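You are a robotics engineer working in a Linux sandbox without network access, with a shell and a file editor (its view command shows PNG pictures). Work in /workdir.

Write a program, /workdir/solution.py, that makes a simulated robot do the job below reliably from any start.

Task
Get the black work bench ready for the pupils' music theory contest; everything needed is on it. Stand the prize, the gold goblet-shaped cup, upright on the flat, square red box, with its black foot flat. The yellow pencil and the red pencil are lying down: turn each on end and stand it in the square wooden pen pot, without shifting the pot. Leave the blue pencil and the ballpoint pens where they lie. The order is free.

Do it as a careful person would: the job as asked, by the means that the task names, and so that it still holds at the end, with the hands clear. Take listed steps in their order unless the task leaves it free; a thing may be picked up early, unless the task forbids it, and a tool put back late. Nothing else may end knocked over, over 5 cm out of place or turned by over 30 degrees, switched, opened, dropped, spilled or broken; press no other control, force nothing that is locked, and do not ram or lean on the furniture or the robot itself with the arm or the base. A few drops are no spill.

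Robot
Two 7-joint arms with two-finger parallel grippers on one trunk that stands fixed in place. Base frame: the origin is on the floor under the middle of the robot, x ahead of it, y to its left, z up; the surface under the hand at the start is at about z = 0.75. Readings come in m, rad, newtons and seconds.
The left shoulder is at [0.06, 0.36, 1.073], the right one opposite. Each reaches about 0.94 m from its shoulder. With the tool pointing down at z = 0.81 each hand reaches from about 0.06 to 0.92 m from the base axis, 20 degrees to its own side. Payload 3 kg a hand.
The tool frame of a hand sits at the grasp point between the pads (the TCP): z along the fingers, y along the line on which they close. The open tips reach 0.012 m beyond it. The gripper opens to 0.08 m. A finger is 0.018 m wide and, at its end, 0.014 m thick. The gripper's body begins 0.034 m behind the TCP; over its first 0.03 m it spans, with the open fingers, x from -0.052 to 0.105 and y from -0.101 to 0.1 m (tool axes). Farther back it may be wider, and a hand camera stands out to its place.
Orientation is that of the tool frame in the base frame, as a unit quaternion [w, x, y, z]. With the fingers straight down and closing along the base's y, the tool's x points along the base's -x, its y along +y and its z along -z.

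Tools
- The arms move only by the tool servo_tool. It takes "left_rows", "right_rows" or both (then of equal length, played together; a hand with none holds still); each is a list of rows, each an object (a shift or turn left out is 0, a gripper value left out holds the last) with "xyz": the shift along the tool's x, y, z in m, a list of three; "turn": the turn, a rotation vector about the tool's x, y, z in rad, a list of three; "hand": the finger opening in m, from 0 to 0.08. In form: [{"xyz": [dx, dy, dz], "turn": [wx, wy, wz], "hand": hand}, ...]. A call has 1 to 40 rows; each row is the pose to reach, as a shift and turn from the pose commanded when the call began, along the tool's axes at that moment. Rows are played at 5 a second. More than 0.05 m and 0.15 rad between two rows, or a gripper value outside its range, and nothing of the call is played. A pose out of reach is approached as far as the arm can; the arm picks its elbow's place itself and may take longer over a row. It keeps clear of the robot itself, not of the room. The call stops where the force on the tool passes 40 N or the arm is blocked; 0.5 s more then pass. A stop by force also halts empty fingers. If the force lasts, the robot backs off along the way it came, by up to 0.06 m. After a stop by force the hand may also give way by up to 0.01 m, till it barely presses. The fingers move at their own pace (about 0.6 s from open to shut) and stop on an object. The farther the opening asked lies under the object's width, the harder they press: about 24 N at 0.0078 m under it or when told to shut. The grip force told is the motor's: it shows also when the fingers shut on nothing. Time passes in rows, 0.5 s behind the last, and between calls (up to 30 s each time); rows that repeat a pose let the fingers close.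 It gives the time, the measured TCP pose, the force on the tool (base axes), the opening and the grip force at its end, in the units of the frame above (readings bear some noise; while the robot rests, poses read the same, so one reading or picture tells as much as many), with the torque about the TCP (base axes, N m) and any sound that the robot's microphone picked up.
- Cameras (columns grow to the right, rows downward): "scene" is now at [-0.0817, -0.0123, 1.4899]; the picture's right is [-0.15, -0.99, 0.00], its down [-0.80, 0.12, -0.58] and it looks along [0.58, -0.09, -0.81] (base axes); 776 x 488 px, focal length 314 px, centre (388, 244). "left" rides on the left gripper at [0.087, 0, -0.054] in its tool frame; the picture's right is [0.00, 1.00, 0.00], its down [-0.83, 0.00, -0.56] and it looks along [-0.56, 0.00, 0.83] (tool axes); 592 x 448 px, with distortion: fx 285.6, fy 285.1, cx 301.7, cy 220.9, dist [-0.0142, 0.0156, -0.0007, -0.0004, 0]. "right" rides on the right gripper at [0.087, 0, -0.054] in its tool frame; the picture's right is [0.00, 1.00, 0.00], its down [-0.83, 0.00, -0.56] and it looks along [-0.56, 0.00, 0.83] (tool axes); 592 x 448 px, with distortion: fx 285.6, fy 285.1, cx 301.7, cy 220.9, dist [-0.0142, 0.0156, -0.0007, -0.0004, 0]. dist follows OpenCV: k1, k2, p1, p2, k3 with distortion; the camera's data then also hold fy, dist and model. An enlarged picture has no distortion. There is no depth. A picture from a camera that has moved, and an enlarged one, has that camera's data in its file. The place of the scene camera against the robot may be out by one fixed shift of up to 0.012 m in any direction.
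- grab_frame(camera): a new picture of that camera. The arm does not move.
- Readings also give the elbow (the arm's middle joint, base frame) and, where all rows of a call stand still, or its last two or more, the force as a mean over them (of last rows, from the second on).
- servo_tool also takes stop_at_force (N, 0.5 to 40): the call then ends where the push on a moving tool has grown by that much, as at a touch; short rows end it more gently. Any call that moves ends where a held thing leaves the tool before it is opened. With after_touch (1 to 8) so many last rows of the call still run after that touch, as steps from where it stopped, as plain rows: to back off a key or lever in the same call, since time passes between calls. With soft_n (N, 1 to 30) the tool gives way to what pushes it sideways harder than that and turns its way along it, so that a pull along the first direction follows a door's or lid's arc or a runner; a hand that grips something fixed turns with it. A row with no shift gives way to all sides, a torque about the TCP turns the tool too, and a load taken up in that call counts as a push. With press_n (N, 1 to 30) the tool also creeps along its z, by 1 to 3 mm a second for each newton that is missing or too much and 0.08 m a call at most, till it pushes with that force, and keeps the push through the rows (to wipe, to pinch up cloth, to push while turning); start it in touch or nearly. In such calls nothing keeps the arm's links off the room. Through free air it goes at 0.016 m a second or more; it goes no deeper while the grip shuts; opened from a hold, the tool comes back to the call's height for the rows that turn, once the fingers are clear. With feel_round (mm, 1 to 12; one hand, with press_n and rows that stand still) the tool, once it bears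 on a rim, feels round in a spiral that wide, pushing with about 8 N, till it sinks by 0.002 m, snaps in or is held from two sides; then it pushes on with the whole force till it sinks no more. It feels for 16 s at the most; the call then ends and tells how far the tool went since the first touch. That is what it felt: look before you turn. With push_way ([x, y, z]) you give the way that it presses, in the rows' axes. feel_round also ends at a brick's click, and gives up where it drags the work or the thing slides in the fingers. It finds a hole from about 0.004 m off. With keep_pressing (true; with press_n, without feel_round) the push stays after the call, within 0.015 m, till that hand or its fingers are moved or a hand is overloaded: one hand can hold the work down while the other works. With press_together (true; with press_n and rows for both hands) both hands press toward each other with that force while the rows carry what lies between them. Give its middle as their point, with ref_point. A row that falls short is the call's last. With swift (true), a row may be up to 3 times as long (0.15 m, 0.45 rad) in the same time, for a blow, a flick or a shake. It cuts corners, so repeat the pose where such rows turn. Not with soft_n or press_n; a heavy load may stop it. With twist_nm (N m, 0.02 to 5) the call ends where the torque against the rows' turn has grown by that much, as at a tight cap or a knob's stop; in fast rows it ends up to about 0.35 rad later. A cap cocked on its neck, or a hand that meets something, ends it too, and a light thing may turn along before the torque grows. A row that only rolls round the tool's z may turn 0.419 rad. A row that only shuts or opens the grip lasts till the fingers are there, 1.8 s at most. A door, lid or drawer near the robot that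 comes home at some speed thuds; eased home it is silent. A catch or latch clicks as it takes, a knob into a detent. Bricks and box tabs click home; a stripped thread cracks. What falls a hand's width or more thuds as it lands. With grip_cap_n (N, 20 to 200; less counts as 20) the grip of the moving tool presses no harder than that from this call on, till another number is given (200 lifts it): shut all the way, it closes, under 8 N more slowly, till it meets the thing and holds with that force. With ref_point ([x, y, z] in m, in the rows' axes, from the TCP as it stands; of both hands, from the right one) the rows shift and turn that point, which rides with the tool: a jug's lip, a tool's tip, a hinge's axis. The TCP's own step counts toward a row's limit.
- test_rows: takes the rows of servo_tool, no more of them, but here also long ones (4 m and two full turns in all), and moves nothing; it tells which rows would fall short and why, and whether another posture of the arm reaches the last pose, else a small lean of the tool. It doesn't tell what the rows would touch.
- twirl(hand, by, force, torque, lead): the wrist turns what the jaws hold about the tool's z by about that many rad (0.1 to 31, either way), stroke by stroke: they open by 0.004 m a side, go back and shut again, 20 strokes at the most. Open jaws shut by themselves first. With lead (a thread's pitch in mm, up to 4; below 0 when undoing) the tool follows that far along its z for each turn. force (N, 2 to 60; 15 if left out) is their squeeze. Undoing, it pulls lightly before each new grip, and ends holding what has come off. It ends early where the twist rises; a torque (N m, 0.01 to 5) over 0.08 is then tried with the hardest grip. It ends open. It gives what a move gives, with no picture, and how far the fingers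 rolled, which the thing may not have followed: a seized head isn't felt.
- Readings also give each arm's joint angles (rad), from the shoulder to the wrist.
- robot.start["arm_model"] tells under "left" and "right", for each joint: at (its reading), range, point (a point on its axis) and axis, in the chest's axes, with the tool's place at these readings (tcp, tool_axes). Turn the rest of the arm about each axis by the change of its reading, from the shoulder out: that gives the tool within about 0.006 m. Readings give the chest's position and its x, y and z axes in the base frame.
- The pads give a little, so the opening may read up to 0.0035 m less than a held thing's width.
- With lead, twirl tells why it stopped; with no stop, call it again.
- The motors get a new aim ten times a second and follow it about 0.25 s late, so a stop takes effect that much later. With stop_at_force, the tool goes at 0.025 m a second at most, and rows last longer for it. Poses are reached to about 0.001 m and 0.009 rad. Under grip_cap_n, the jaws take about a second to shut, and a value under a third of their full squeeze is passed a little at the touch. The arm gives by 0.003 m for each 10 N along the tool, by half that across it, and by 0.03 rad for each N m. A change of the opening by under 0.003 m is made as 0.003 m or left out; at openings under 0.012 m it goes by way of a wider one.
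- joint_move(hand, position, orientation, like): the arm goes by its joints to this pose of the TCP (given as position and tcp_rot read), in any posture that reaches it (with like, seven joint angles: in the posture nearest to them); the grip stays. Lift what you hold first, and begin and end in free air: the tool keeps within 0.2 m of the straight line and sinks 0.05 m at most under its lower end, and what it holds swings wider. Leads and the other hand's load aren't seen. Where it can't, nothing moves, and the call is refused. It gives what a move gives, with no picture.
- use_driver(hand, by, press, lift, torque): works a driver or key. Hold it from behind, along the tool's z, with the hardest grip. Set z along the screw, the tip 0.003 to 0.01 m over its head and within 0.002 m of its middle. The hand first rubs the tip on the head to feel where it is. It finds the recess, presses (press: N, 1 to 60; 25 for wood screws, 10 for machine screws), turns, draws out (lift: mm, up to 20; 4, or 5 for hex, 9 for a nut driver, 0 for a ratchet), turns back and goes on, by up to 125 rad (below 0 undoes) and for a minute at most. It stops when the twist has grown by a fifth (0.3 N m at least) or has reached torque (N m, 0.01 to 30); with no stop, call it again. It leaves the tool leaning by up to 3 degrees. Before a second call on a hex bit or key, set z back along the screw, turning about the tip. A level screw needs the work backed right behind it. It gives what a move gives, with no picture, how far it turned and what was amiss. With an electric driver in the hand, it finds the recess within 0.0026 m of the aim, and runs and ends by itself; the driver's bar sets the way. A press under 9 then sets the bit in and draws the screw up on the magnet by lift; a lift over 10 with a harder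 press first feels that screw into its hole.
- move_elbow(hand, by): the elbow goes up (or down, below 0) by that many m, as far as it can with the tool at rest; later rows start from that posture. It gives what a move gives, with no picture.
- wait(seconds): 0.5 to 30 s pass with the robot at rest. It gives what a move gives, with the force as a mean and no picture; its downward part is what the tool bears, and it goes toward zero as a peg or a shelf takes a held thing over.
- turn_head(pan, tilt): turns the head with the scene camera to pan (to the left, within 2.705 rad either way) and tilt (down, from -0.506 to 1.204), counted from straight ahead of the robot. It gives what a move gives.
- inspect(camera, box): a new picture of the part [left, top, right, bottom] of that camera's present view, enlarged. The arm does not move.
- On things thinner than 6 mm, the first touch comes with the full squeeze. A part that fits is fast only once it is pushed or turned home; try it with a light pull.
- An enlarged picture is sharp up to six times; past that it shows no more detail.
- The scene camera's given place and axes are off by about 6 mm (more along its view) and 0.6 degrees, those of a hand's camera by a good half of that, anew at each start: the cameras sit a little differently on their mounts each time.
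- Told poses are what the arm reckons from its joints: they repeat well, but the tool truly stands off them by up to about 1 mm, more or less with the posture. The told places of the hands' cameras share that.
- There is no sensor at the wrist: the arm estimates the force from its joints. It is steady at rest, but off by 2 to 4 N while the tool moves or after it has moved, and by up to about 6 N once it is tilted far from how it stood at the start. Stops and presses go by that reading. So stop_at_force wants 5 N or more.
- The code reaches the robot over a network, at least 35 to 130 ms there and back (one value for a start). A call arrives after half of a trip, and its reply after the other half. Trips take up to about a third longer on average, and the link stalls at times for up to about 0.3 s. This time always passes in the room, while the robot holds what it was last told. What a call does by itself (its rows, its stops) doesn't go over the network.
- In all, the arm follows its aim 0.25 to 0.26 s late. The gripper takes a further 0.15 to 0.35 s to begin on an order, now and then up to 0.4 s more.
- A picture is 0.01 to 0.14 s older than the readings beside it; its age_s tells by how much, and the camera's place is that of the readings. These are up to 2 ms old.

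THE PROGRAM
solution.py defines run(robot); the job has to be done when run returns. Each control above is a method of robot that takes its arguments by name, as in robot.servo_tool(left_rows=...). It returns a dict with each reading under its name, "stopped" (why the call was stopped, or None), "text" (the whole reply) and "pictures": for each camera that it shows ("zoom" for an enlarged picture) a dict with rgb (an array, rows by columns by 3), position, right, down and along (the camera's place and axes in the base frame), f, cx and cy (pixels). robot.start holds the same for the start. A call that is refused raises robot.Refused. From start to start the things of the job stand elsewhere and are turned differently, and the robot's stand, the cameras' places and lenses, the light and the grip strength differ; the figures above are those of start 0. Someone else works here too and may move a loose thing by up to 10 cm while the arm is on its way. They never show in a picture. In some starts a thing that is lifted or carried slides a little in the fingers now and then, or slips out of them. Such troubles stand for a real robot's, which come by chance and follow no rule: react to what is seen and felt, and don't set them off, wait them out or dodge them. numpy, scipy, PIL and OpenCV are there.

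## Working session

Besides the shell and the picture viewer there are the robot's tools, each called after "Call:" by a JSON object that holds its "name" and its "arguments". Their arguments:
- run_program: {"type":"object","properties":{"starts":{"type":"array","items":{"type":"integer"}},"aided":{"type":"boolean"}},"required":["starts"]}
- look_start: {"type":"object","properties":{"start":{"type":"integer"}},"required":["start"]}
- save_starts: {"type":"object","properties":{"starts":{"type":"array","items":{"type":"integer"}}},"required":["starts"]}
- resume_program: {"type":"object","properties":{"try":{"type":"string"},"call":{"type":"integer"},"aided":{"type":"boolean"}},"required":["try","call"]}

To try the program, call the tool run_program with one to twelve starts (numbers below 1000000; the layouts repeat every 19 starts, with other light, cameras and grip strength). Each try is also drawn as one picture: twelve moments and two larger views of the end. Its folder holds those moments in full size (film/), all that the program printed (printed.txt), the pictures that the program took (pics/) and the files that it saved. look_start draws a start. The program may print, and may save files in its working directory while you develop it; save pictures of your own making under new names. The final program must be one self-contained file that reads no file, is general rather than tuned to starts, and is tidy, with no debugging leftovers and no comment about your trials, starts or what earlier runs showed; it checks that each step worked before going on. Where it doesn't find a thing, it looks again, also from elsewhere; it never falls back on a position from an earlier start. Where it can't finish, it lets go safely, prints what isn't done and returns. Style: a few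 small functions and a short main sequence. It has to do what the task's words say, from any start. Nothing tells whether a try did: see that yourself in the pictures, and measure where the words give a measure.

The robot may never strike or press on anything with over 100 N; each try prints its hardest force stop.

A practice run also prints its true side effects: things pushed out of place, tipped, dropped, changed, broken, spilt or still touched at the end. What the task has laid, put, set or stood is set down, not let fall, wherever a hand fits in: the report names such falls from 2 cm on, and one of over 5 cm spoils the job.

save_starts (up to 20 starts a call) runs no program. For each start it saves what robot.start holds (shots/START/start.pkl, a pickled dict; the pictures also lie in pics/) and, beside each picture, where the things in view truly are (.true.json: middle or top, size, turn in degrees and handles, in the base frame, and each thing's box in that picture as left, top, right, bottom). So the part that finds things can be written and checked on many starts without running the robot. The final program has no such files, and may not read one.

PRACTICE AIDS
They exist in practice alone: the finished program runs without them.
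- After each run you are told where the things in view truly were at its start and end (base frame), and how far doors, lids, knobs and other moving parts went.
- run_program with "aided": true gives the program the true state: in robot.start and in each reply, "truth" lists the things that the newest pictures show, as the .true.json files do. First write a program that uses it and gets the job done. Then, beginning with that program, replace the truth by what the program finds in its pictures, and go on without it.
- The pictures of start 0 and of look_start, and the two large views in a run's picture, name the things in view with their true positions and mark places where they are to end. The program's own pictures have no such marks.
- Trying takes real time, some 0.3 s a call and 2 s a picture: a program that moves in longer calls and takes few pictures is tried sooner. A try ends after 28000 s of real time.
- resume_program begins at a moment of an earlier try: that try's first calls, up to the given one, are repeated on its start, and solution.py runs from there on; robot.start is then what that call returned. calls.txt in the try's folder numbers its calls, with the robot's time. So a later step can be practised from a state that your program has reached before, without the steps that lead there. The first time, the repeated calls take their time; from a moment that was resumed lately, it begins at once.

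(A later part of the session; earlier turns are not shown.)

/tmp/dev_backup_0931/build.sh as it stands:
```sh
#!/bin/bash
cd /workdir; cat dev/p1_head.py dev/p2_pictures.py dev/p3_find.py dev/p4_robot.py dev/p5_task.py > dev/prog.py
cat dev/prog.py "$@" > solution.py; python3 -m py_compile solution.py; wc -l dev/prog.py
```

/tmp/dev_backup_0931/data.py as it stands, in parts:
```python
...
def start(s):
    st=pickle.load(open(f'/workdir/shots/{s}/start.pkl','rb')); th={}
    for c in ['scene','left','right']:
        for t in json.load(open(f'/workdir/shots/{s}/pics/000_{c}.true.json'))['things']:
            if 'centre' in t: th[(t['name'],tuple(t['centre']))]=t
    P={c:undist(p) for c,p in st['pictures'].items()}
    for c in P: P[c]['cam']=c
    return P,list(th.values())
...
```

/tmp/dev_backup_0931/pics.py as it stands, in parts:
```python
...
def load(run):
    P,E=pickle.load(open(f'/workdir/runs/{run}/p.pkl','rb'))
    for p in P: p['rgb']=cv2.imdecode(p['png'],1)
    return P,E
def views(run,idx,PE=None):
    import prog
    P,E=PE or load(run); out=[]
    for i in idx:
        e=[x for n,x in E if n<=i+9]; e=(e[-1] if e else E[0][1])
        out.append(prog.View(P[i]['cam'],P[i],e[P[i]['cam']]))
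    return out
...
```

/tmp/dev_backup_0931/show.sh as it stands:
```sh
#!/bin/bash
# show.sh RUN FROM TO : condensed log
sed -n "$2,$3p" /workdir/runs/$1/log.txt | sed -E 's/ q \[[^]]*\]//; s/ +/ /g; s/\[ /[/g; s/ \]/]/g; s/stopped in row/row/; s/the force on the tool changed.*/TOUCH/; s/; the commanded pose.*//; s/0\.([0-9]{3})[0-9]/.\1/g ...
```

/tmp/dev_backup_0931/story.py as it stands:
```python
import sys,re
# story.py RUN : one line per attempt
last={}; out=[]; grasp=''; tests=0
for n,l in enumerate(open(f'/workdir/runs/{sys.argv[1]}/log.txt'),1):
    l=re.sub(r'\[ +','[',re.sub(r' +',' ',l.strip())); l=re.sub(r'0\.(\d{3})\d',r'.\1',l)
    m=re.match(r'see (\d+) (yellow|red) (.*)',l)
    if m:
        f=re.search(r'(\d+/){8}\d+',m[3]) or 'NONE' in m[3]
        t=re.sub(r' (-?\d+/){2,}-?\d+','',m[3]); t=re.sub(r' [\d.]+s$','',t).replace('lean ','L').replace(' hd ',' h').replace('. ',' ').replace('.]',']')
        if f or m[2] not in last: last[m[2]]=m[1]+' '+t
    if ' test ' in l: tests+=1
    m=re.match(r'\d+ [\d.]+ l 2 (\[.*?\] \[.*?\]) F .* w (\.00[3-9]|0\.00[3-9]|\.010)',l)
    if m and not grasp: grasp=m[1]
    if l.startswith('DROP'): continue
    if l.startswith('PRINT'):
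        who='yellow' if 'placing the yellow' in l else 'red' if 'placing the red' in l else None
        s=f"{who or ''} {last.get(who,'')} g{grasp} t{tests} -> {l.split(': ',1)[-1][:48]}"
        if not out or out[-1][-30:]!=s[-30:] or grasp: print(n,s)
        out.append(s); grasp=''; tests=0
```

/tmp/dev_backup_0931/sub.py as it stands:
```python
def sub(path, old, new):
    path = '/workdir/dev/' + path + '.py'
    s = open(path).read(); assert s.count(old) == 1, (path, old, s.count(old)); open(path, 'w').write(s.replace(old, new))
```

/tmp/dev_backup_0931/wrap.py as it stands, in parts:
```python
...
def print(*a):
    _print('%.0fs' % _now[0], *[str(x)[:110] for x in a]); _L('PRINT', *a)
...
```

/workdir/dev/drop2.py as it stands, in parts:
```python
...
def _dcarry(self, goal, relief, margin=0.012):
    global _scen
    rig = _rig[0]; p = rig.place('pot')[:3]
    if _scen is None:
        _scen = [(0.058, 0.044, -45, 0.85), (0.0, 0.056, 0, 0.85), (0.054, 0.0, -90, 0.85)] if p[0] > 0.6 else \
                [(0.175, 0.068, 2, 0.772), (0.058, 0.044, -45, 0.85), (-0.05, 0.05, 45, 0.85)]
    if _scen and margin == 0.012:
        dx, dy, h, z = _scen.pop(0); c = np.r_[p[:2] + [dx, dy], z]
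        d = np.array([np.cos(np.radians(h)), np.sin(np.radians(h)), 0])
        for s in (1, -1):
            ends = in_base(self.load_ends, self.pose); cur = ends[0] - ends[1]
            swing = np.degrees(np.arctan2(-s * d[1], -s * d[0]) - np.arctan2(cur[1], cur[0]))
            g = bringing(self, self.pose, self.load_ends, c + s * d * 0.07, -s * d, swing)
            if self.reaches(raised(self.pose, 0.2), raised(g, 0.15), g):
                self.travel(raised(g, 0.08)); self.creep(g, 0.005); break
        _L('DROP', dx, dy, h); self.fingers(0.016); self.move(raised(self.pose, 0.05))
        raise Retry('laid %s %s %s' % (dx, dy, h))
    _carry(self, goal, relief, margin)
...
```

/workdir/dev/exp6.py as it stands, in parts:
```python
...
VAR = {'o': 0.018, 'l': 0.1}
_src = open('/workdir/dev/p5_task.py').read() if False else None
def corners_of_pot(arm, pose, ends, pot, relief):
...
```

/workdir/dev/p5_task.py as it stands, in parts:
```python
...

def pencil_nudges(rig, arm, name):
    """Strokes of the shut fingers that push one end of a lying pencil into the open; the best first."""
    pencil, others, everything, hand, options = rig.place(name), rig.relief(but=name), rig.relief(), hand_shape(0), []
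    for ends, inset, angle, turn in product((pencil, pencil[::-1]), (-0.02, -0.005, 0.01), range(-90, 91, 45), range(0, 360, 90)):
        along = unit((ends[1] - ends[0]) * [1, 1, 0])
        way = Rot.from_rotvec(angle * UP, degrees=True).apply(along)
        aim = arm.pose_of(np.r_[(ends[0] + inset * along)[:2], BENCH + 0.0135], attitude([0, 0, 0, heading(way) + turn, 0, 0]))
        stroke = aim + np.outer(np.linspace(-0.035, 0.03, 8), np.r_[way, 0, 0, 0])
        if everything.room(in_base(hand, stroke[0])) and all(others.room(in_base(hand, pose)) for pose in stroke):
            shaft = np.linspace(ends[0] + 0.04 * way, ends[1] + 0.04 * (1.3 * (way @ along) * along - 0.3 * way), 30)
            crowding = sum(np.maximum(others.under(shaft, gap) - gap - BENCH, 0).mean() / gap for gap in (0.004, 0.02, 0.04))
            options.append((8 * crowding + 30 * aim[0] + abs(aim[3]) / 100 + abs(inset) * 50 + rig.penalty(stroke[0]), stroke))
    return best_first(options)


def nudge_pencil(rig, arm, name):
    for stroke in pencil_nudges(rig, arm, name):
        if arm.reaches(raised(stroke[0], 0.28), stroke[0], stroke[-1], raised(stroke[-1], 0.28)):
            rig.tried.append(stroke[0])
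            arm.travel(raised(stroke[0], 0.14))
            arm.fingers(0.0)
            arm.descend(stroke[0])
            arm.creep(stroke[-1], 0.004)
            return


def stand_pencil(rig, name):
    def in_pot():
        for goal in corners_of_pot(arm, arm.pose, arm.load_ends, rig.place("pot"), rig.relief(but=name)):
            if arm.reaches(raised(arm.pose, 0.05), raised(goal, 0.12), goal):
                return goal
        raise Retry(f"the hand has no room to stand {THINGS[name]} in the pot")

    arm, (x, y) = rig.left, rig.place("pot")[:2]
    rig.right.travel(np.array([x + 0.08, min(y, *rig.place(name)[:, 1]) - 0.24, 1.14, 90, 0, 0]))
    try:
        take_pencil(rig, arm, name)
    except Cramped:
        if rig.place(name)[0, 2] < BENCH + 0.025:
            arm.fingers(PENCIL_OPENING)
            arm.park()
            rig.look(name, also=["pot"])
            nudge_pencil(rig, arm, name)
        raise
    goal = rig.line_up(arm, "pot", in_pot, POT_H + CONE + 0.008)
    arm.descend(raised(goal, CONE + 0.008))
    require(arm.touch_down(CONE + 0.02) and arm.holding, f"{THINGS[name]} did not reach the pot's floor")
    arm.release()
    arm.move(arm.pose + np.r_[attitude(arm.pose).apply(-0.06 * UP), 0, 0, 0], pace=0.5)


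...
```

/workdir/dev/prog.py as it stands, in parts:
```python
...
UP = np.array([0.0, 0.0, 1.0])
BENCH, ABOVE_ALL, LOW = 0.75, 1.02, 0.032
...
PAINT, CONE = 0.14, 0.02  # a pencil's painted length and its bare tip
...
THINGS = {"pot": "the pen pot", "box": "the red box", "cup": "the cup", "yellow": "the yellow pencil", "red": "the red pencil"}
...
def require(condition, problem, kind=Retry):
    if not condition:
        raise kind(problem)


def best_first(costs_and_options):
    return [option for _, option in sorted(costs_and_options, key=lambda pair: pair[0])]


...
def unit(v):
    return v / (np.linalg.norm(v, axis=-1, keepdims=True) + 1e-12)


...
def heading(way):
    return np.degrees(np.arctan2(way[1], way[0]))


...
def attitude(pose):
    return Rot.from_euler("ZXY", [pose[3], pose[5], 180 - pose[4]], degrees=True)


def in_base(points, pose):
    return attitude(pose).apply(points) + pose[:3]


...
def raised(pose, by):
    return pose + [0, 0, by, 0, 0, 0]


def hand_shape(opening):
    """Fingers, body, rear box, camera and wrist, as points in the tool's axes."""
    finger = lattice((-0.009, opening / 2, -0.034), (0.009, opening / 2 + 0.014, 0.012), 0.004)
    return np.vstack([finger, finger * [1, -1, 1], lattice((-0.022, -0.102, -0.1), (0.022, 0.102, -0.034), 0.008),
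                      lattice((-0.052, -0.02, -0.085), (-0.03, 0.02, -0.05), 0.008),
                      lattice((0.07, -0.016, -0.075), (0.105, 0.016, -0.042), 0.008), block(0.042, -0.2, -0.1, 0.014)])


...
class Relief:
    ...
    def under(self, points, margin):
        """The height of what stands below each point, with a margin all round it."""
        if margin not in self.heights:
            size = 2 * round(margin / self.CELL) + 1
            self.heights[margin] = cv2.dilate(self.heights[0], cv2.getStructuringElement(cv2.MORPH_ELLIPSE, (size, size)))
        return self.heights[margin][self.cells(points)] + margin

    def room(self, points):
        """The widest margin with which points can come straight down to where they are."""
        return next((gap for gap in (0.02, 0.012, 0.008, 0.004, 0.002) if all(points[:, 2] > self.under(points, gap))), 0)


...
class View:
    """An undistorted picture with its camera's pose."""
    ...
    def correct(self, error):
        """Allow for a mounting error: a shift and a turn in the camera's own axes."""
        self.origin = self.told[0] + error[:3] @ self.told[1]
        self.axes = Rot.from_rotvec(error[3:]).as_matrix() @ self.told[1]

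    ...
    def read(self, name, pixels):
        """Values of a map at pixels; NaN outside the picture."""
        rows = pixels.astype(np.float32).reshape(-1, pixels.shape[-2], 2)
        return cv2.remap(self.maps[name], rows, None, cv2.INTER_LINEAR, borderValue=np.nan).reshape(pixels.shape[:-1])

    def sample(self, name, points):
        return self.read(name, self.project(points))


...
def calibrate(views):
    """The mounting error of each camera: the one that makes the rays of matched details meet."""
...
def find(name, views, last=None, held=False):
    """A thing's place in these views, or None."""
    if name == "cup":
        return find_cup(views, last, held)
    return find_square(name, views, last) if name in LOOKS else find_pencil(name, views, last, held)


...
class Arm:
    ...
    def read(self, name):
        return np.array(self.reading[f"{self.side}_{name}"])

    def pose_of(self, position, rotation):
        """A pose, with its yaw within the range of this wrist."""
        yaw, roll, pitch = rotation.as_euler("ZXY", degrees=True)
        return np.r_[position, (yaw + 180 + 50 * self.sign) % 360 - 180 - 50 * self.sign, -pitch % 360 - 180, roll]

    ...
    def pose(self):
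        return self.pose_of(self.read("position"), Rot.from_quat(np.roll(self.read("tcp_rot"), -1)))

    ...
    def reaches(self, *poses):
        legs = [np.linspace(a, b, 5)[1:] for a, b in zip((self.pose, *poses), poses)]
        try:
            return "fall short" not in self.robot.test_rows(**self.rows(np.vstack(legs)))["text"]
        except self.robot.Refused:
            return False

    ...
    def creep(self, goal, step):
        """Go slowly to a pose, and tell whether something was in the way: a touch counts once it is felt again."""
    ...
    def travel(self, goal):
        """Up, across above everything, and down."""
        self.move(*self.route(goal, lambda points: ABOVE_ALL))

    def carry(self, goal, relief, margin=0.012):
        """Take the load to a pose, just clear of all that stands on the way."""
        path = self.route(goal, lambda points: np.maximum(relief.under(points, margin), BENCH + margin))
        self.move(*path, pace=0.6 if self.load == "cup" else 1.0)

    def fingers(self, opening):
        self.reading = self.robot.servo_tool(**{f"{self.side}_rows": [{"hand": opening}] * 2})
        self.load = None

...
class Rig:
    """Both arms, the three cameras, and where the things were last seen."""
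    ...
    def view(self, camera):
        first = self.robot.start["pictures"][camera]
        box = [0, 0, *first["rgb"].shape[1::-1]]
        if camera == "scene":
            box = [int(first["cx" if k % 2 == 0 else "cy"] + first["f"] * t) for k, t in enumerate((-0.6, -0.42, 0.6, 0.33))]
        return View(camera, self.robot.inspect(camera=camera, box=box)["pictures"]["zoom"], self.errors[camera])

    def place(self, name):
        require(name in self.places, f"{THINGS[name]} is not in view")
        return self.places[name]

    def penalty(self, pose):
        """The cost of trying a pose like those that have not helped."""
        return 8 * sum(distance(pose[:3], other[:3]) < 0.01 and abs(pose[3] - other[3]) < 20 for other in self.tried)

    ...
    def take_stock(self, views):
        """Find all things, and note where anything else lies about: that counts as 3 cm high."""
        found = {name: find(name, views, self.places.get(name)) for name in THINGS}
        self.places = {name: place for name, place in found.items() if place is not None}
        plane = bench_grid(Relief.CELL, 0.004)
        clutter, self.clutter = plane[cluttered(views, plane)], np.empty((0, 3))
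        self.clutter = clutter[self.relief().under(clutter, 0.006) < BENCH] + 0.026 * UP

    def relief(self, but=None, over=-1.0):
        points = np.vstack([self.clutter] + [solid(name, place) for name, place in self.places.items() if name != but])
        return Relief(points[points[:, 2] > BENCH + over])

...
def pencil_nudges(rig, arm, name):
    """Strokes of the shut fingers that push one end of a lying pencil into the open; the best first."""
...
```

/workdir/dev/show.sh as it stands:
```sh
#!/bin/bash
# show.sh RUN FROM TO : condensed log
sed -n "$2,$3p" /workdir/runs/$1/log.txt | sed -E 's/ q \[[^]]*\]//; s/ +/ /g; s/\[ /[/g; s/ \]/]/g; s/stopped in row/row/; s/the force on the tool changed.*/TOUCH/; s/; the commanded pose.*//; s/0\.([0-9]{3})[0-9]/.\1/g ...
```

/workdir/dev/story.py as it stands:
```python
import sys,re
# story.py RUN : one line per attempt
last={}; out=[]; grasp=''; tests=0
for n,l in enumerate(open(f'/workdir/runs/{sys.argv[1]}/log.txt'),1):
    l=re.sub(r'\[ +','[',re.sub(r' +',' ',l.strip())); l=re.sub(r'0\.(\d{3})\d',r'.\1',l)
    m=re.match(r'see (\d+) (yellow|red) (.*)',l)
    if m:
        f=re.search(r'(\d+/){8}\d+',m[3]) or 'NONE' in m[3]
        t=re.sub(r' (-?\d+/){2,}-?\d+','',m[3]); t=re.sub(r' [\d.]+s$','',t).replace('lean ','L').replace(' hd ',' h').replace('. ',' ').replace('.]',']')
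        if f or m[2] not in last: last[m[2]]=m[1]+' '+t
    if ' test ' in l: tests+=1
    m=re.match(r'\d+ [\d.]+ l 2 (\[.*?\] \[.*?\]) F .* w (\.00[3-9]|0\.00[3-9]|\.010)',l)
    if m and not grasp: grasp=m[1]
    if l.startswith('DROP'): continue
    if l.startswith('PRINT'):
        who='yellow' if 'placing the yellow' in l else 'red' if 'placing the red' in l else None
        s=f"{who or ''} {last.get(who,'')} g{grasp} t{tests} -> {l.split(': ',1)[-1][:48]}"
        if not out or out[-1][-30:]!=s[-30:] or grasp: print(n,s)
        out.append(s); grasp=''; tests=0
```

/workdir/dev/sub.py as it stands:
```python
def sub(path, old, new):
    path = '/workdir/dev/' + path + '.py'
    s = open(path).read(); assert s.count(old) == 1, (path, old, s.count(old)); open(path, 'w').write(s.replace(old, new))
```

View /tmp/a.png

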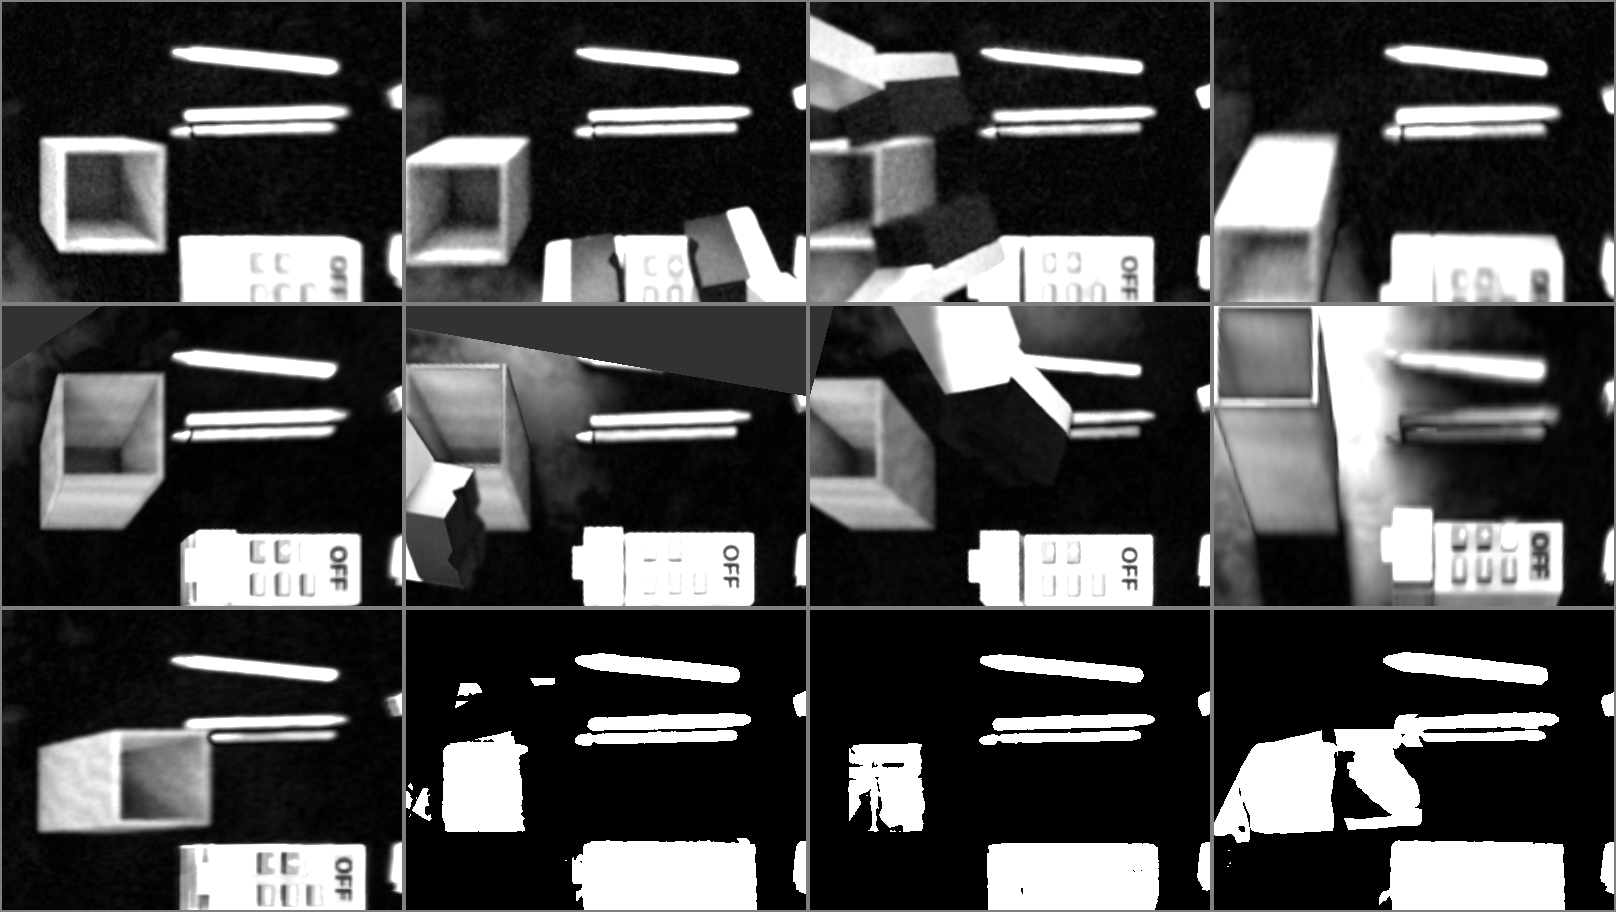

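```bash
cd /workdir && python3 - <<'EOF'
import sys; sys.path.insert(0,'/workdir/dev')
from sub import sub
sub('p2_pictures','''    """Where no view shows bare bench."""
    return np.fmin.reduce([view.sample("clutter", plane) for view in views]) > 0.5
''','''    """Where most views show something else than bare bench."""
    votes = np.array([view.sample("clutter", plane) for view in views])
    return (votes > 0.5).sum(0) > 0.68 * np.isfinite(votes).sum(0)
''')
sub('p4_robot','''        """Find all things, and note where anything else lies about: that counts as 3 cm high."""
        found = {name: find(name, views, self.places.get(name)) for name in THINGS}
        self.places = {name: place for name, place in found.items() if place is not None}
        plane''','''        found = {name: find(name, views, self.places.get(name)) for name in THINGS}
        self.places = {name: place for name, place in found.items() if place is not None}

    def map_clutter(self, views):
        """Note where anything else lies about: that counts as 3 cm high."""
        plane''')
sub('p4_robot','''        self.errors.update(calibrate(views))
        self.take_stock(views)
''','''        self.errors.update(calibrate(views))
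        self.take_stock(views)
        self.map_clutter(views)
''')
EOF
dev/build.sh dev/wrap.py >/dev/null
cat > /tmp/c.py <<'EOF'
import sys; sys.path.insert(0,'/workdir/dev')
import prog, pics, numpy as np, cv2, pickle
from prog import *
np.set_printoptions(precision=3,suppress=True,linewidth=200)
class R: start=pickle.load(open('/workdir/shots/0/start.pkl','rb')); turn_head=lambda s,**k:0
rig=Rig(R()); arm=rig.left
PE=pics.load('019_start35')
V=pics.views('019_start35',range(30,39),PE)
rig.take_stock(V); rig.map_clutter(V); print(rig.places)
g=pencil_nudges(rig,arm,'red'); print(len(g))
for s in g[:12]: print('    ',s[0,:2],s[-1,:2],s[0,3].round())
h=rig.relief().heights[0]; cv2.imwrite('/tmp/a.png',cv2.resize(np.clip((h[60:480,80:660]-.72)*3000,0,255).astype(np.uint8)[::-1,::-1],None,fx=2,fy=2))
EOF
python3 /tmp/c.py
```

```text
{'pot': array([0.54 , 0.081, 0.75 , 0.   , 0.   , 1.582]), 'box': array([ 0.57 , -0.369,  0.75 ,  0.   ,  0.   ,  0.033]), 'cup': array([[ 0.411, -0.208,  0.95 ],
       [ 0.411, -0.208,  0.75 ]]), 'yellow': array([[0.791, 0.194, 0.755],
       [0.652, 0.208, 0.753]]), 'red': array([[0.785, 0.149, 0.755],
       [0.645, 0.146, 0.753]])}
4
     [0.831 0.126] [0.783 0.171] -43.0
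     [0.831 0.126] [0.783 0.171] 47.0
     [0.831 0.126] [0.783 0.171] -133.0
     [0.831 0.126] [0.783 0.171] -223.0
```

View /tmp/a.png

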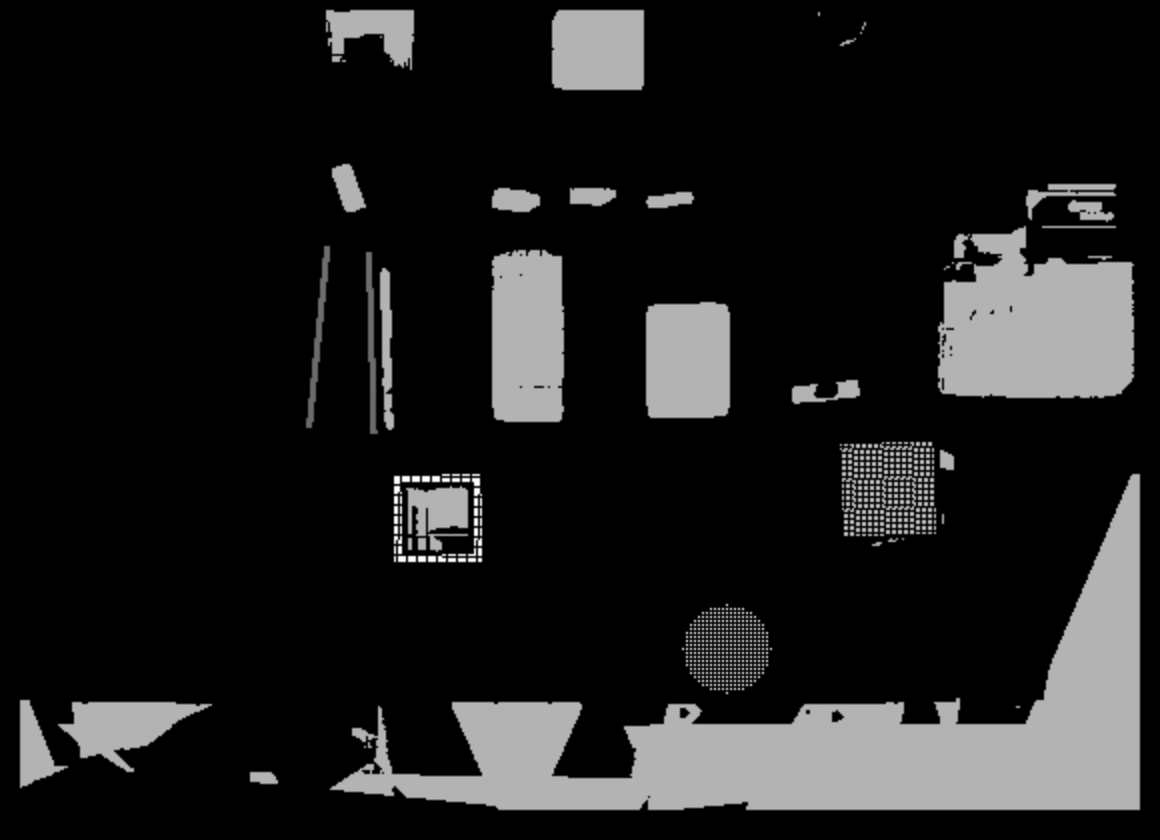

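```bash
cd /workdir && cat > /tmp/c.py <<'EOF'
import sys; sys.path.insert(0,'/workdir/dev')
import prog, pics, numpy as np, cv2, pickle
from prog import *
np.set_printoptions(precision=1,suppress=True,linewidth=200)
for run in ['015_start%d'%k for k in range(20,26)]:
    P,E=pics.load(run)
    V=[View(P[i]['cam'],P[i],np.zeros(6)) for i in range(9)]
    e=calibrate(V); out=[]
    for errs in (E[0][1],e):
        for v in V: v.correct(errs[v.camera])
        th={t['name']:t for i in range(9) for t in P[i]['truth']}
        out.append(np.r_[(find('pot',V)[:2]-th['pen pot']['centre'][:2]),(find('box',V)[:2]-th['medal box']['centre'][:2]),(find('cup',V)[0,:2]-th['cup trophy']['centre'][:2])]*1000)
    print(run,*out, max(np.abs(e[c]-E[0][1][c]).max() for c in e).round(4))
EOF
python3 /tmp/c.py; dev/build.sh dev/wrap.py dev/drop2.py
```

```text
015_start20 [-0.6  1.3 -0.5  1.9  0.  -0.3] [-0.7  1.3 -0.5  1.8 -0.1 -0.5] 0.001
015_start21 [-0.6  1.2  0.8  1.9  0.3 -1.3] [-0.7  1.4  0.7  2.   0.  -1.4] 0.0033
015_start22 [-0.2  3.4 -2.5  4.  -2.1  0.5] [-0.3  3.4 -2.7  4.  -2.2  0.5] 0.0007
015_start23 [ 0.  -1.   0.4  1.4  0.1 -0.3] [ 0.  -0.9  0.4  1.4  0.1 -0.3] 0.0003
015_start24 [-1.  -0.6 -3.2 -1.3 -7.1  1. ] [-1.1 -0.8 -3.  -1.7 -7.3  1.8] 0.0037
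015_start25 [-0.3 -0.1  0.2  2.   0.3  0.4] [-0.3 -0.   0.1  2.   0.   0.3] 0.003
873 dev/prog.py
```

Call:
{"name": "run_program", "arguments": {"starts": [35], "aided": true}}

```text
start 35: the program ran to its end; ended at 733 s after 523 calls; force stops 0; side effects: none; picture: runs/020_start35/film.png
truly, at the start (base frame, m): cup trophy middle [0.41, -0.208, 0.85], turned -38.0 degrees; medal box middle [0.57, -0.372, 0.767], turned 92.0 degrees; pencil middle [0.71, 0.202, 0.754], turned -6.0 degrees; pen pot top [0.54, 0.08, 0.755], turned 0.0 degrees; pencil middle [0.71, 0.167, 0.754], turned -2.0 degrees; pen pot middle [0.54, 0.08, 0.795], turned 0.0 degrees; pencil middle [0.71, 0.132, 0.754], turned 2.0 degrees; air conditioner remote battery cover middle [0.654, -0.01, 0.78], turned to 0.0 degrees (shut 0.0, open 115.0); air conditioner remote cooler key middle [0.702, 0.006, 0.774], slid to -0.0 (shut 0.0, open 0.003); air conditioner remote warmer key middle [0.726, 0.006, 0.774], slid to -0.0 (shut 0.0, open 0.003); air conditioner remote timer key middle [0.702, -0.026, 0.774], slid to -0.0 (shut 0.0, open 0.003); air conditioner remote power key middle [0.75, 0.006, 0.774], slid to -0.0 (shut 0.0, open 0.003); air conditioner remote middle [0.72, -0.01, 0.761], turned -90.0 degrees; air conditioner remote swing key middle [0.726, -0.026, 0.774], slid to -0.0 (shut 0.0, open 0.003); mobile phone home key middle [0.666, -0.307, 0.759], slid to -0.0 (shut 0.0, open 0.001); battery tester test key middle [0.663, -0.17, 0.774], slid to -0.0 (shut 0.0, open 0.003)
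truly, at the end (base frame, m): cup trophy middle [0.41, -0.208, 0.85], turned -38.0 degrees; medal box middle [0.57, -0.372, 0.767], turned 92.0 degrees; pencil middle [0.71, 0.202, 0.754], turned -6.0 degrees; pen pot top [0.54, 0.08, 0.755], turned 0.0 degrees; pencil middle [0.704, 0.146, 0.754], turned 2.0 degrees; label printer power key middle [0.674, -0.444, 0.776], slid to -0.0 (shut 0.0, open 0.003); label printer letter z key middle [0.699, -0.442, 0.776], slid to -0.0 (shut 0.0, open 0.003); label printer letter a key middle [0.717, -0.437, 0.776], slid to -0.0 (shut 0.0, open 0.003); label printer letter q key middle [0.735, -0.432, 0.776], slid to -0.0 (shut 0.0, open 0.003); label printer letter x key middle [0.699, -0.459, 0.776], slid to -0.0 (shut 0.0, open 0.003); label printer letter s key middle [0.717, -0.454, 0.776], slid to -0.0 (shut 0.0, open 0.003); label printer letter w key middle [0.735, -0.449, 0.776], slid to -0.0 (shut 0.0, open 0.003); mobile phone home key middle [0.666, -0.307, 0.759], slid to -0.0 (shut 0.0, open 0.001); label printer letter c key middle [0.699, -0.476, 0.776], slid to -0.0 (shut 0.0, open 0.003); label printer letter d key middle [0.717, -0.471, 0.776], slid to -0.0 (shut 0.0, open 0.003); label printer letter e key middle [0.735, -0.466, 0.776], slid to -0.0 (shut 0.0, open 0.003)
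truly, parts that move: air conditioner remote battery cover turns from 0 (shut) to 115 (open) degrees: 0 at the start, 0 to 0 on the way, 0 at the end; air conditioner remote cooler key slides from 0 (shut) to 3 (open) mm: -0 at the start, -0 to -0 on the way, -0 at the end; air conditioner remote warmer key slides from 0 (shut) to 3 (open) mm: -0 at the start, -0 to -0 on the way, -0 at the end; air conditioner remote timer key slides from 0 (shut) to 3 (open) mm: -0 at the start, -0 to -0 on the way, -0 at the end; air conditioner remote power key slides from 0 (shut) to 3 (open) mm: -0 at the start, -0 to -0 on the way, -0 at the end; air conditioner remote swing key slides from 0 (shut) to 3 (open) mm: -0 at the start, -0 to -0 on the way, -0 at the end; mobile phone home key slides from 0 (shut) to 1 (open) mm: -0 at the start, -0 to -0 on the way, -0 at the end; battery tester test key slides from 0 (shut) to 3 (open) mm: -0 at the start, -0 to -0 on the way, -0 at the end
```

```bash
cd /workdir && python3 dev/story.py 020_start35 | cut -c1-190; dev/show.sh 020_start35 85 420 | grep -v "see .* \(box\|cup\|yellow\|pot\)" | grep -v "^[0-9]* [0-9.]* r " | grep -v "1\.1[0-9]*\]\|1\.099\|CAL" | cut -c1-170 | grep " 7 \| 7$\|PRINT\|TRUTH\|test" | grep -v "\.80[0-9]\]" | head -50
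```

```text
42 red 8 [.720 .166 .754] L90 h-2 ERR [10 -0 0] -2/30 g[.664 0.169 .764] [-2.4 14.7 -0. ] t6 -> laid 0.175 0.068 2
86 red 23 [.715 .147 .753] L90 h2 ERR [11 1 -0] 2/30 g t7 -> something is in the way of the left hand
487   g t0 -> the red pencil
93 test 16 left hand would fall short: row 4, 5, 8 (row 4: the arm is stretched; short by 0.033 m and 0.244 rad; another posture of the arm reaches the last pose)
PRINT While placing the red pencil: something is in the way of the left hand
TRUTH l(0.710 0.202 0.754 -6) l(0.704 0.146 0.754 2) t(0.540 0.080 0.795 0) l(0.710 0.131 0.754 2)
114 test 8 ok
115 test 20 ok
127 228.4 l 9 [.655 .143 .770] [-178. -7.6 -0.1] F [0.2, 0.8, 0.7] w .019 0.1 7 row 9 (left hand): TOUCH
128 229.4 l 3 [.655 0.144 .770] [-178.2 -7.6 0.] F [0.3, 0.5, 0.4] w .019 0.1 7 row 2 (left hand): TOUCH
136 test 16 left hand would fall short: row 4, 5, 8 (row 4: the arm is stretched; short by 0.028 m and 0.07 rad; another posture of the arm reaches the last pose)
137 test 16 left hand would fall short: row 4, 5, 8 (row 4: the arm is stretched; short by 0.027 m and 0.227 rad; another posture of the arm reaches the last pose)
138 test 16 left hand would fall short: row 4, 5, 8 (row 4: the arm is stretched; short by 0.029 m and 0.07 rad; another posture of the arm reaches the last pose)
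139 test 16 left hand would fall short: row 4, 5, 8 (row 4: the arm is stretched; short by 0.033 m and 0.244 rad; another posture of the arm reaches the last pose)
PRINT While placing the red pencil: something is in the way of the left hand
TRUTH l(0.710 0.202 0.754 -6) l(0.704 0.146 0.754 2) t(0.540 0.080 0.795 0) l(0.710 0.131 0.754 2)
162 test 8 ok
163 test 20 ok
174 304.0 l 10 [.757 .147 .771] [2.9 -15.1 -0.2] F [-0.2, 0.9, 0.2] w .019 0.0 7 row 10 (left hand): TOUCH
175 305.3 l 3 [.757 .148 .771] [2.9 -15.1 -0.2] F [0.3, 0.7, 0.8] w .019 0.2 7 row 2 (left hand): TOUCH
183 test 16 left hand would fall short: row 4, 5, 8 (row 4: the arm is stretched; short by 0.026 m and 0.07 rad; another posture of the arm reaches the last pose)
184 test 16 left hand would fall short: row 4, 5, 8 (row 4: the arm is stretched; short by 0.026 m and 0.209 rad; another posture of the arm reaches the last pose)
185 test 16 left hand would fall short: row 4, 5, 8 (row 4: the arm is stretched; short by 0.029 m and 0.07 rad; another posture of the arm reaches the last pose)
186 test 16 left hand would fall short: row 4, 5, 8 (row 4: the arm is stretched; short by 0.031 m and 0.227 rad; another posture of the arm reaches the last pose)
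PRINT While placing the red pencil: something is in the way of the left hand
TRUTH l(0.710 0.202 0.754 -6) l(0.704 0.146 0.754 2) t(0.540 0.080 0.795 0) l(0.710 0.131 0.754 2)
207 test 8 ok
208 test 20 ok
220 378.9 l 9 [.669 .144 .771] [-178.3 -14.8 0.2] F [-0.2, -1.7, 0.5] w .019 0.0 7 row 9 (left hand): TOUCH
221 380.0 l 3 [.669 .144 .771] [-178.3 -14.8 0.2] F [-0.1, -1.2, 0.9] w .019 0.1 7 row 3 (left hand): TOUCH
228 test 16 left hand would fall short: row 4, 5, 8 (row 4: the arm is stretched; short by 0.028 m and 0.07 rad; another posture of the arm reaches the last pose)
229 test 16 left hand would fall short: row 4, 5, 8 (row 4: the arm is stretched; short by 0.026 m and 0.209 rad; another posture of the arm reaches the last pose)
230 test 16 left hand would fall short: row 4, 5, 8 (row 4: the arm is stretched; short by 0.03 m and 0.07 rad; another posture of the arm reaches the last pose)
231 test 16 left hand would fall short: row 4, 5, 8 (row 4: the arm is stretched; short by 0.032 m and 0.244 rad; another posture of the arm reaches the last pose)
PRINT While placing the red pencil: something is in the way of the left hand
TRUTH l(0.710 0.202 0.754 -6) l(0.704 0.146 0.754 2) t(0.540 0.080 0.795 0) l(0.710 0.131 0.754 2)
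254 test 8 left hand would fall short: row 4 (row 4: the arm is stretched; short by 0.011 m and 0.07 rad; another posture of the arm reaches the last pose)
255 test 8 ok
256 test 20 left hand would fall short: row 16, 17, 18, 19, 20 (row 16: joint 2, 7 at its end (1 is at the shoulder); short by 0.015 m and 1.152 rad; another posture of t
257 test 20 left hand would fall short: row 15, 16, 17, 18, 19, 20 (row 15: the arm is stretched; short by 0.053 m and 0.977 rad; another posture of the arm reaches the l
258 test 20 left hand would fall short: row 16, 17, 18, 19, 20 (row 16: joint 2, 7 at its end (1 is at the shoulder); short by 0.019 m and 1.274 rad; another posture of t
259 test 8 left hand would fall short: row 4, 5 (row 4: the arm is stretched; short by 0.02 m and 0.105 rad; no clear posture reaches the last pose from here; it does wit
260 test 8 ok
261 test 20 left hand would fall short: row 16, 17, 18, 19, 20 (row 16: joint 2, 7 at its end (1 is at the shoulder); short by 0.014 m and 1.152 rad; another posture of t
262 test 20 left hand would fall short: row 16, 17, 18, 19, 20 (row 16: joint 2, 7 at its end (1 is at the shoulder); short by 0.016 m and 1.361 rad; another posture of t
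263 test 20 left hand would fall short: row 16, 17, 18, 19, 20 (row 16: joint 2, 7 at its end (1 is at the shoulder); short by 0.018 m and 1.292 rad; another posture of t
264 test 8 left hand would fall short: row 4, 5, 6, 7, 8 (row 4: joint 1 at its end (1 is at the shoulder); short by 0.045 m and 0.244 rad; no clear posture reaches the l
265 test 8 ok
266 test 20 left hand would fall short: row 16, 17, 18, 19, 20 (row 16: joint 3, 5 at its end (1 is at the shoulder); short by 0.017 m and 1.326 rad; another posture of t
267 test 20 left hand would fall short: row 15, 16, 17, 18, 19, 20 (row 15: the arm is stretched; short by 0.059 m and 1.047 rad; another posture of the arm reaches the l
268 test 20 left hand would fall short: row 16, 17, 18, 19, 20 (row 16: joint 2, 7 at its end (1 is at the shoulder); short by 0.02 m and 1.274 rad; another posture of th
269 test 8 ok
270 test 20 left hand would fall short: row 16, 17, 18, 19, 20 (row 16: joint 2, 7 at its end (1 is at the shoulder); short by 0.014 m and 1.169 rad; another posture of t
```

```bash
cd /workdir && python3 - <<'EOF'
import sys; sys.path.insert(0,'/workdir/dev')
from sub import sub
sub('p5_task','''        if arm.reaches(raised(stroke[0], 0.28), stroke[0], stroke[-1], raised(stroke[-1], 0.28)):
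            rig.tried.append(stroke[0])
            arm.travel(raised(stroke[0], 0.14))
            arm.fingers(0.0)
''','''        if arm.reaches(raised(stroke[0], 0.06), stroke[0], stroke[-1]):
            rig.tried.append(stroke[0])
            arm.carry(raised(stroke[0], 0.06), rig.relief(), margin=0.02)
            arm.fingers(0.0)
''')
EOF
dev/build.sh dev/wrap.py dev/drop2.py
```

```text
873 dev/prog.py
```

Call:
{"name": "run_program", "arguments": {"starts": [35], "aided": true}}

```text
start 35: the program ran to its end; ended at 750 s after 528 calls; force stops 0; side effects: none; picture: runs/021_start35/film.png
truly, at the start (base frame, m): cup trophy middle [0.41, -0.208, 0.85], turned -38.0 degrees; medal box middle [0.57, -0.372, 0.767], turned 92.0 degrees; pencil middle [0.71, 0.202, 0.754], turned -6.0 degrees; pen pot top [0.54, 0.08, 0.755], turned 0.0 degrees; pencil middle [0.71, 0.167, 0.754], turned -2.0 degrees; pen pot middle [0.54, 0.08, 0.795], turned 0.0 degrees; pencil middle [0.71, 0.132, 0.754], turned 2.0 degrees; air conditioner remote battery cover middle [0.654, -0.01, 0.78], turned to 0.0 degrees (shut 0.0, open 115.0); air conditioner remote cooler key middle [0.702, 0.006, 0.774], slid to -0.0 (shut 0.0, open 0.003); air conditioner remote warmer key middle [0.726, 0.006, 0.774], slid to -0.0 (shut 0.0, open 0.003); air conditioner remote timer key middle [0.702, -0.026, 0.774], slid to -0.0 (shut 0.0, open 0.003); air conditioner remote power key middle [0.75, 0.006, 0.774], slid to -0.0 (shut 0.0, open 0.003); air conditioner remote middle [0.72, -0.01, 0.761], turned -90.0 degrees; air conditioner remote swing key middle [0.726, -0.026, 0.774], slid to -0.0 (shut 0.0, open 0.003); mobile phone home key middle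 [0.666, -0.307, 0.759], slid to -0.0 (shut 0.0, open 0.001); battery tester test key middle [0.663, -0.17, 0.774], slid to -0.0 (shut 0.0, open 0.003)
truly, at the end (base frame, m): cup trophy middle [0.41, -0.208, 0.85], turned -38.0 degrees; medal box middle [0.57, -0.372, 0.767], turned 92.0 degrees; pencil middle [0.71, 0.202, 0.754], turned -6.0 degrees; pen pot top [0.54, 0.08, 0.755], turned 0.0 degrees; pencil middle [0.705, 0.141, 0.754], turned 2.0 degrees; label printer power key middle [0.674, -0.444, 0.776], slid to -0.0 (shut 0.0, open 0.003); label printer letter z key middle [0.699, -0.442, 0.776], slid to -0.0 (shut 0.0, open 0.003); label printer letter a key middle [0.717, -0.437, 0.776], slid to -0.0 (shut 0.0, open 0.003); label printer letter q key middle [0.735, -0.432, 0.776], slid to -0.0 (shut 0.0, open 0.003); label printer letter x key middle [0.699, -0.459, 0.776], slid to -0.0 (shut 0.0, open 0.003); label printer letter s key middle [0.717, -0.454, 0.776], slid to -0.0 (shut 0.0, open 0.003); label printer letter w key middle [0.735, -0.449, 0.776], slid to -0.0 (shut 0.0, open 0.003); mobile phone home key middle [0.666, -0.307, 0.759], slid to -0.0 (shut 0.0, open 0.001); label printer letter c key middle [0.699, -0.476, 0.776], slid to -0.0 (shut 0.0, open 0.003); label printer letter d key middle [0.717, -0.471, 0.776], slid to -0.0 (shut 0.0, open 0.003); label printer letter e key middle [0.735, -0.466, 0.776], slid to -0.0 (shut 0.0, open 0.003)
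truly, parts that move: air conditioner remote battery cover turns from 0 (shut) to 115 (open) degrees: 0 at the start, 0 to 0 on the way, 0 at the end; air conditioner remote cooler key slides from 0 (shut) to 3 (open) mm: -0 at the start, -0 to -0 on the way, -0 at the end; air conditioner remote warmer key slides from 0 (shut) to 3 (open) mm: -0 at the start, -0 to -0 on the way, -0 at the end; air conditioner remote timer key slides from 0 (shut) to 3 (open) mm: -0 at the start, -0 to -0 on the way, -0 at the end; air conditioner remote power key slides from 0 (shut) to 3 (open) mm: -0 at the start, -0 to -0 on the way, -0 at the end; air conditioner remote swing key slides from 0 (shut) to 3 (open) mm: -0 at the start, -0 to -0 on the way, -0 at the end; mobile phone home key slides from 0 (shut) to 1 (open) mm: -0 at the start, -0 to -0 on the way, -0 at the end; battery tester test key slides from 0 (shut) to 3 (open) mm: -0 at the start, -0 to -0 on the way, -0 at the end
```

```bash
cd /workdir && python3 dev/story.py 021_start35 | cut -c1-190; grep TRUTH runs/021_start35/log.txt
```

```text
43 red 8 [.720 .166 .754] L90 h-2 ERR [11 -0 0] -2/30 g[.662 .169 .764] [-3. 15.3 0.3] t6 -> laid 0.175 0.068 2
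87 red 23 [.715 .143 0.754 ] L90 h2 ERR [10 2 -0] 2/30 g t7 -> something is in the way of the left hand
492   g t0 -> the red pencil
TRUTH l(0.710 0.202 0.754 -6) l(0.710 0.167 0.754 -2) t(0.540 0.080 0.795 0) l(0.710 0.132 0.754 2)
TRUTH l(0.710 0.202 0.754 -6) l(0.705 0.141 0.754 2) t(0.540 0.080 0.795 0) l(0.710 0.132 0.754 2)
TRUTH l(0.710 0.202 0.754 -6) l(0.705 0.141 0.754 2) t(0.540 0.080 0.795 0) l(0.710 0.132 0.754 2)
TRUTH l(0.710 0.202 0.754 -6) l(0.705 0.141 0.754 2) t(0.540 0.080 0.795 0) l(0.710 0.132 0.754 2)
TRUTH l(0.710 0.202 0.754 -6) l(0.705 0.141 0.754 2) t(0.540 0.080 0.795 0) l(0.710 0.132 0.754 2)
TRUTH l(0.710 0.202 0.754 -6) l(0.705 0.141 0.754 2) t(0.540 0.080 0.795 0) l(0.710 0.132 0.754 2)
TRUTH l(0.710 0.202 0.754 -6) l(0.705 0.141 0.754 2) t(0.540 0.080 0.795 0) l(0.710 0.132 0.754 2)
TRUTH l(0.710 0.202 0.754 -6) l(0.705 0.141 0.754 2) t(0.540 0.080 0.795 0) l(0.710 0.132 0.754 2)
TRUTH l(0.710 0.202 0.754 -6) l(0.705 0.141 0.754 2) t(0.540 0.080 0.795 0) l(0.710 0.132 0.754 2)
TRUTH l(0.710 0.202 0.754 -6) l(0.705 0.141 0.754 2) t(0.540 0.080 0.795 0) l(0.711 0.132 0.754 2)
```

```bash
cd /workdir && python3 - <<'EOF'
import sys; sys.path.insert(0,'/workdir/dev')
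from sub import sub
s=open('/workdir/dev/p5_task.py').read()
a=s.index('def pencil_nudges'); b=s.index('def stand_pencil')
new='''def pencil_nudges(rig, arm, name):
    """Strokes in which the lower edge of the slanting, shut fingers pushes a lying pencil into the open; the best first."""
    pencil, relief, tall, hand, options = rig.place(name), rig.relief(but=name), rig.relief(but=name, over=LOW), hand_shape(0), []
    along, spots = unit((pencil[1] - pencil[0]) * [1, 1, 0]), np.linspace(-1, 1, 30)[:, None]
    for spot, side, length in product((-0.9, -0.5, 0, 0.5, 0.9), (1, -1), (0.025, 0.045)):
        way = side * np.cross(along, UP)
        edge = np.r_[(pencil.mean(0) + spot * PAINT / 2 * along - 0.0055 * way)[:2], BENCH + 0.002]
        rotation = attitude([0, 0, 0, heading(way), -35, 0])
        stroke = arm.pose_of(edge - rotation.apply([-0.009, 0, 0.012]), rotation) + np.outer([0, 0.5, 1], np.r_[length * way, 0, 0, 0])
        if all(tall.room(in_base(hand, pose)) and relief.room(in_base(hand[hand[:, 2] < -0.03], pose)) for pose in stroke):
            shaft, shift = pencil.mean(0) + spots * PAINT / 2 * along, length * way * (1 + 2 * spot * spots) / (1 + 2 * spot ** 2)
            crowding = sum(np.maximum(relief.under(shaft + part * shift, gap) - gap - BENCH, 0).mean() / gap
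                           for part, gap in ((0.3, 0.004), (0.7, 0.004), (1, 0.004), (1, 0.024), (1, 0.05)))
            options.append((8 * crowding + rig.penalty(stroke[0]), stroke))
    return best_first(options)


def nudge_pencil(rig, arm, name):
    for start, _, end in pencil_nudges(rig, arm, name):
        if arm.reaches(raised(start, 0.06), start, end):
            rig.tried.append(start)
            arm.carry(raised(start, 0.06), rig.relief(), margin=0.03)
            arm.fingers(0.0)
            arm.creep(start, 0.003)
            require(arm.pose[2] < start[2] + 0.006, f"the fingers cannot get beside {THINGS[name]}")
            arm.creep(arm.pose + end - start, 0.003)
            return


'''
open('/workdir/dev/p5_task.py','w').write(s[:a]+new+s[b:])
s=open('/tmp/t.py').read().replace('g[:3]','g[:2]')
open('/tmp/t.py','w').write(s)
sub('drop2','[(0.058, 0.044, -45, 0.85), (0.0, 0.056, 0, 0.85), (0.054, 0.0, -90, 0.85)]','[(0.175, 0.068, 2, 0.772), (0.058, 0.044, -45, 0.85), (0.054, 0.0, -90, 0.85)]')
EOF
python3 /tmp/t.py; dev/build.sh dev/wrap.py dev/drop2.py
```

```text
[0.691, 0.173, 0.7535] -47 2 0.1s grasps 8 with room 3
     [0.644 0.215] [0.677 0.246] 43.0
     [0.644 0.215] [0.662 0.232] 43.0
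[0.705, 0.167, 0.7535] -46 0 0.1s grasps 12 with room 3
[0.815, 0.198, 0.7535] 2 16 0.1s grasps 37 with room 0
     [0.815 0.192] [0.814 0.237] 92.0
     [0.815 0.192] [0.814 0.217] 92.0
[0.82, 0.204, 0.7535] 0 16 0.1s grasps 39 with room 0
     [0.82  0.198] [0.82  0.243] 90.0
     [0.855 0.198] [0.855 0.243] 90.0
[0.82, 0.191, 0.7535] 0 16 0.1s grasps 37 with room 0
     [0.82  0.185] [0.82 0.21] 90.0
     [0.82  0.185] [0.82 0.23] 90.0
[0.64, 0.178, 0.7535] 0 0 0.0s grasps 2 with room 1
[0.688, 0.13, 0.7535] 90 0 0.0s grasps 2 with room 1
[0.592, 0.13, 0.7535] 90 0 0.0s grasps 2 with room 2
[0.64, 0.082, 0.7535] 0 0 0.0s grasps 2 with room 1
876 dev/prog.py
```

```bash
cd /workdir && python3 - <<'EOF'
import sys; sys.path.insert(0,'/workdir/dev')
from sub import sub
sub('p5_task','for spot, side, length in product((-0.9, -0.5, 0, 0.5, 0.9), (1, -1), (0.025, 0.045)):','for spot, side, length, slant in product((-0.9, -0.5, 0, 0.5, 0.9), (1, -1), (0.025, 0.045), (35, 45)):')
sub('p5_task','heading(way), -35, 0])','heading(way), -slant, 0])')
sub('p5_task','8 * crowding + rig.penalty','8 * crowding + slant / 10 + rig.penalty')
EOF
python3 /tmp/t.py; dev/build.sh dev/wrap.py dev/drop2.py
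```

```text
[0.691, 0.173, 0.7535] -47 2 0.1s grasps 8 with room 3
     [0.644 0.215] [0.677 0.246] 43.0
     [0.644 0.215] [0.662 0.232] 43.0
[0.705, 0.167, 0.7535] -46 0 0.1s grasps 12 with room 3
[0.815, 0.198, 0.7535] 2 28 0.1s grasps 37 with room 0
     [0.815 0.192] [0.814 0.237] 92.0
     [0.815 0.195] [0.814 0.24 ] 92.0
[0.82, 0.204, 0.7535] 0 26 0.1s grasps 39 with room 0
     [0.82  0.198] [0.82  0.243] 90.0
     [0.82  0.201] [0.82  0.246] 90.0
[0.82, 0.191, 0.7535] 0 30 0.1s grasps 37 with room 0
     [0.82  0.185] [0.82 0.21] 90.0
     [0.82  0.185] [0.82 0.23] 90.0
[0.64, 0.178, 0.7535] 0 4 0.1s grasps 2 with room 1
     [0.577 0.175] [0.577 0.22 ] 90.0
     [0.703 0.175] [0.703 0.22 ] 90.0
[0.688, 0.13, 0.7535] 90 0 0.1s grasps 2 with room 1
[0.592, 0.13, 0.7535] 90 4 0.1s grasps 2 with room 2
     [0.595 0.193] [0.55  0.193] -180.0
     [0.595 0.067] [0.55  0.067] -180.0
[0.64, 0.082, 0.7535] 0 2 0.1s grasps 2 with room 1
     [0.577 0.085] [0.577 0.04 ] -90.0
     [0.577 0.085] [0.577 0.06 ] -90.0
876 dev/prog.py
```

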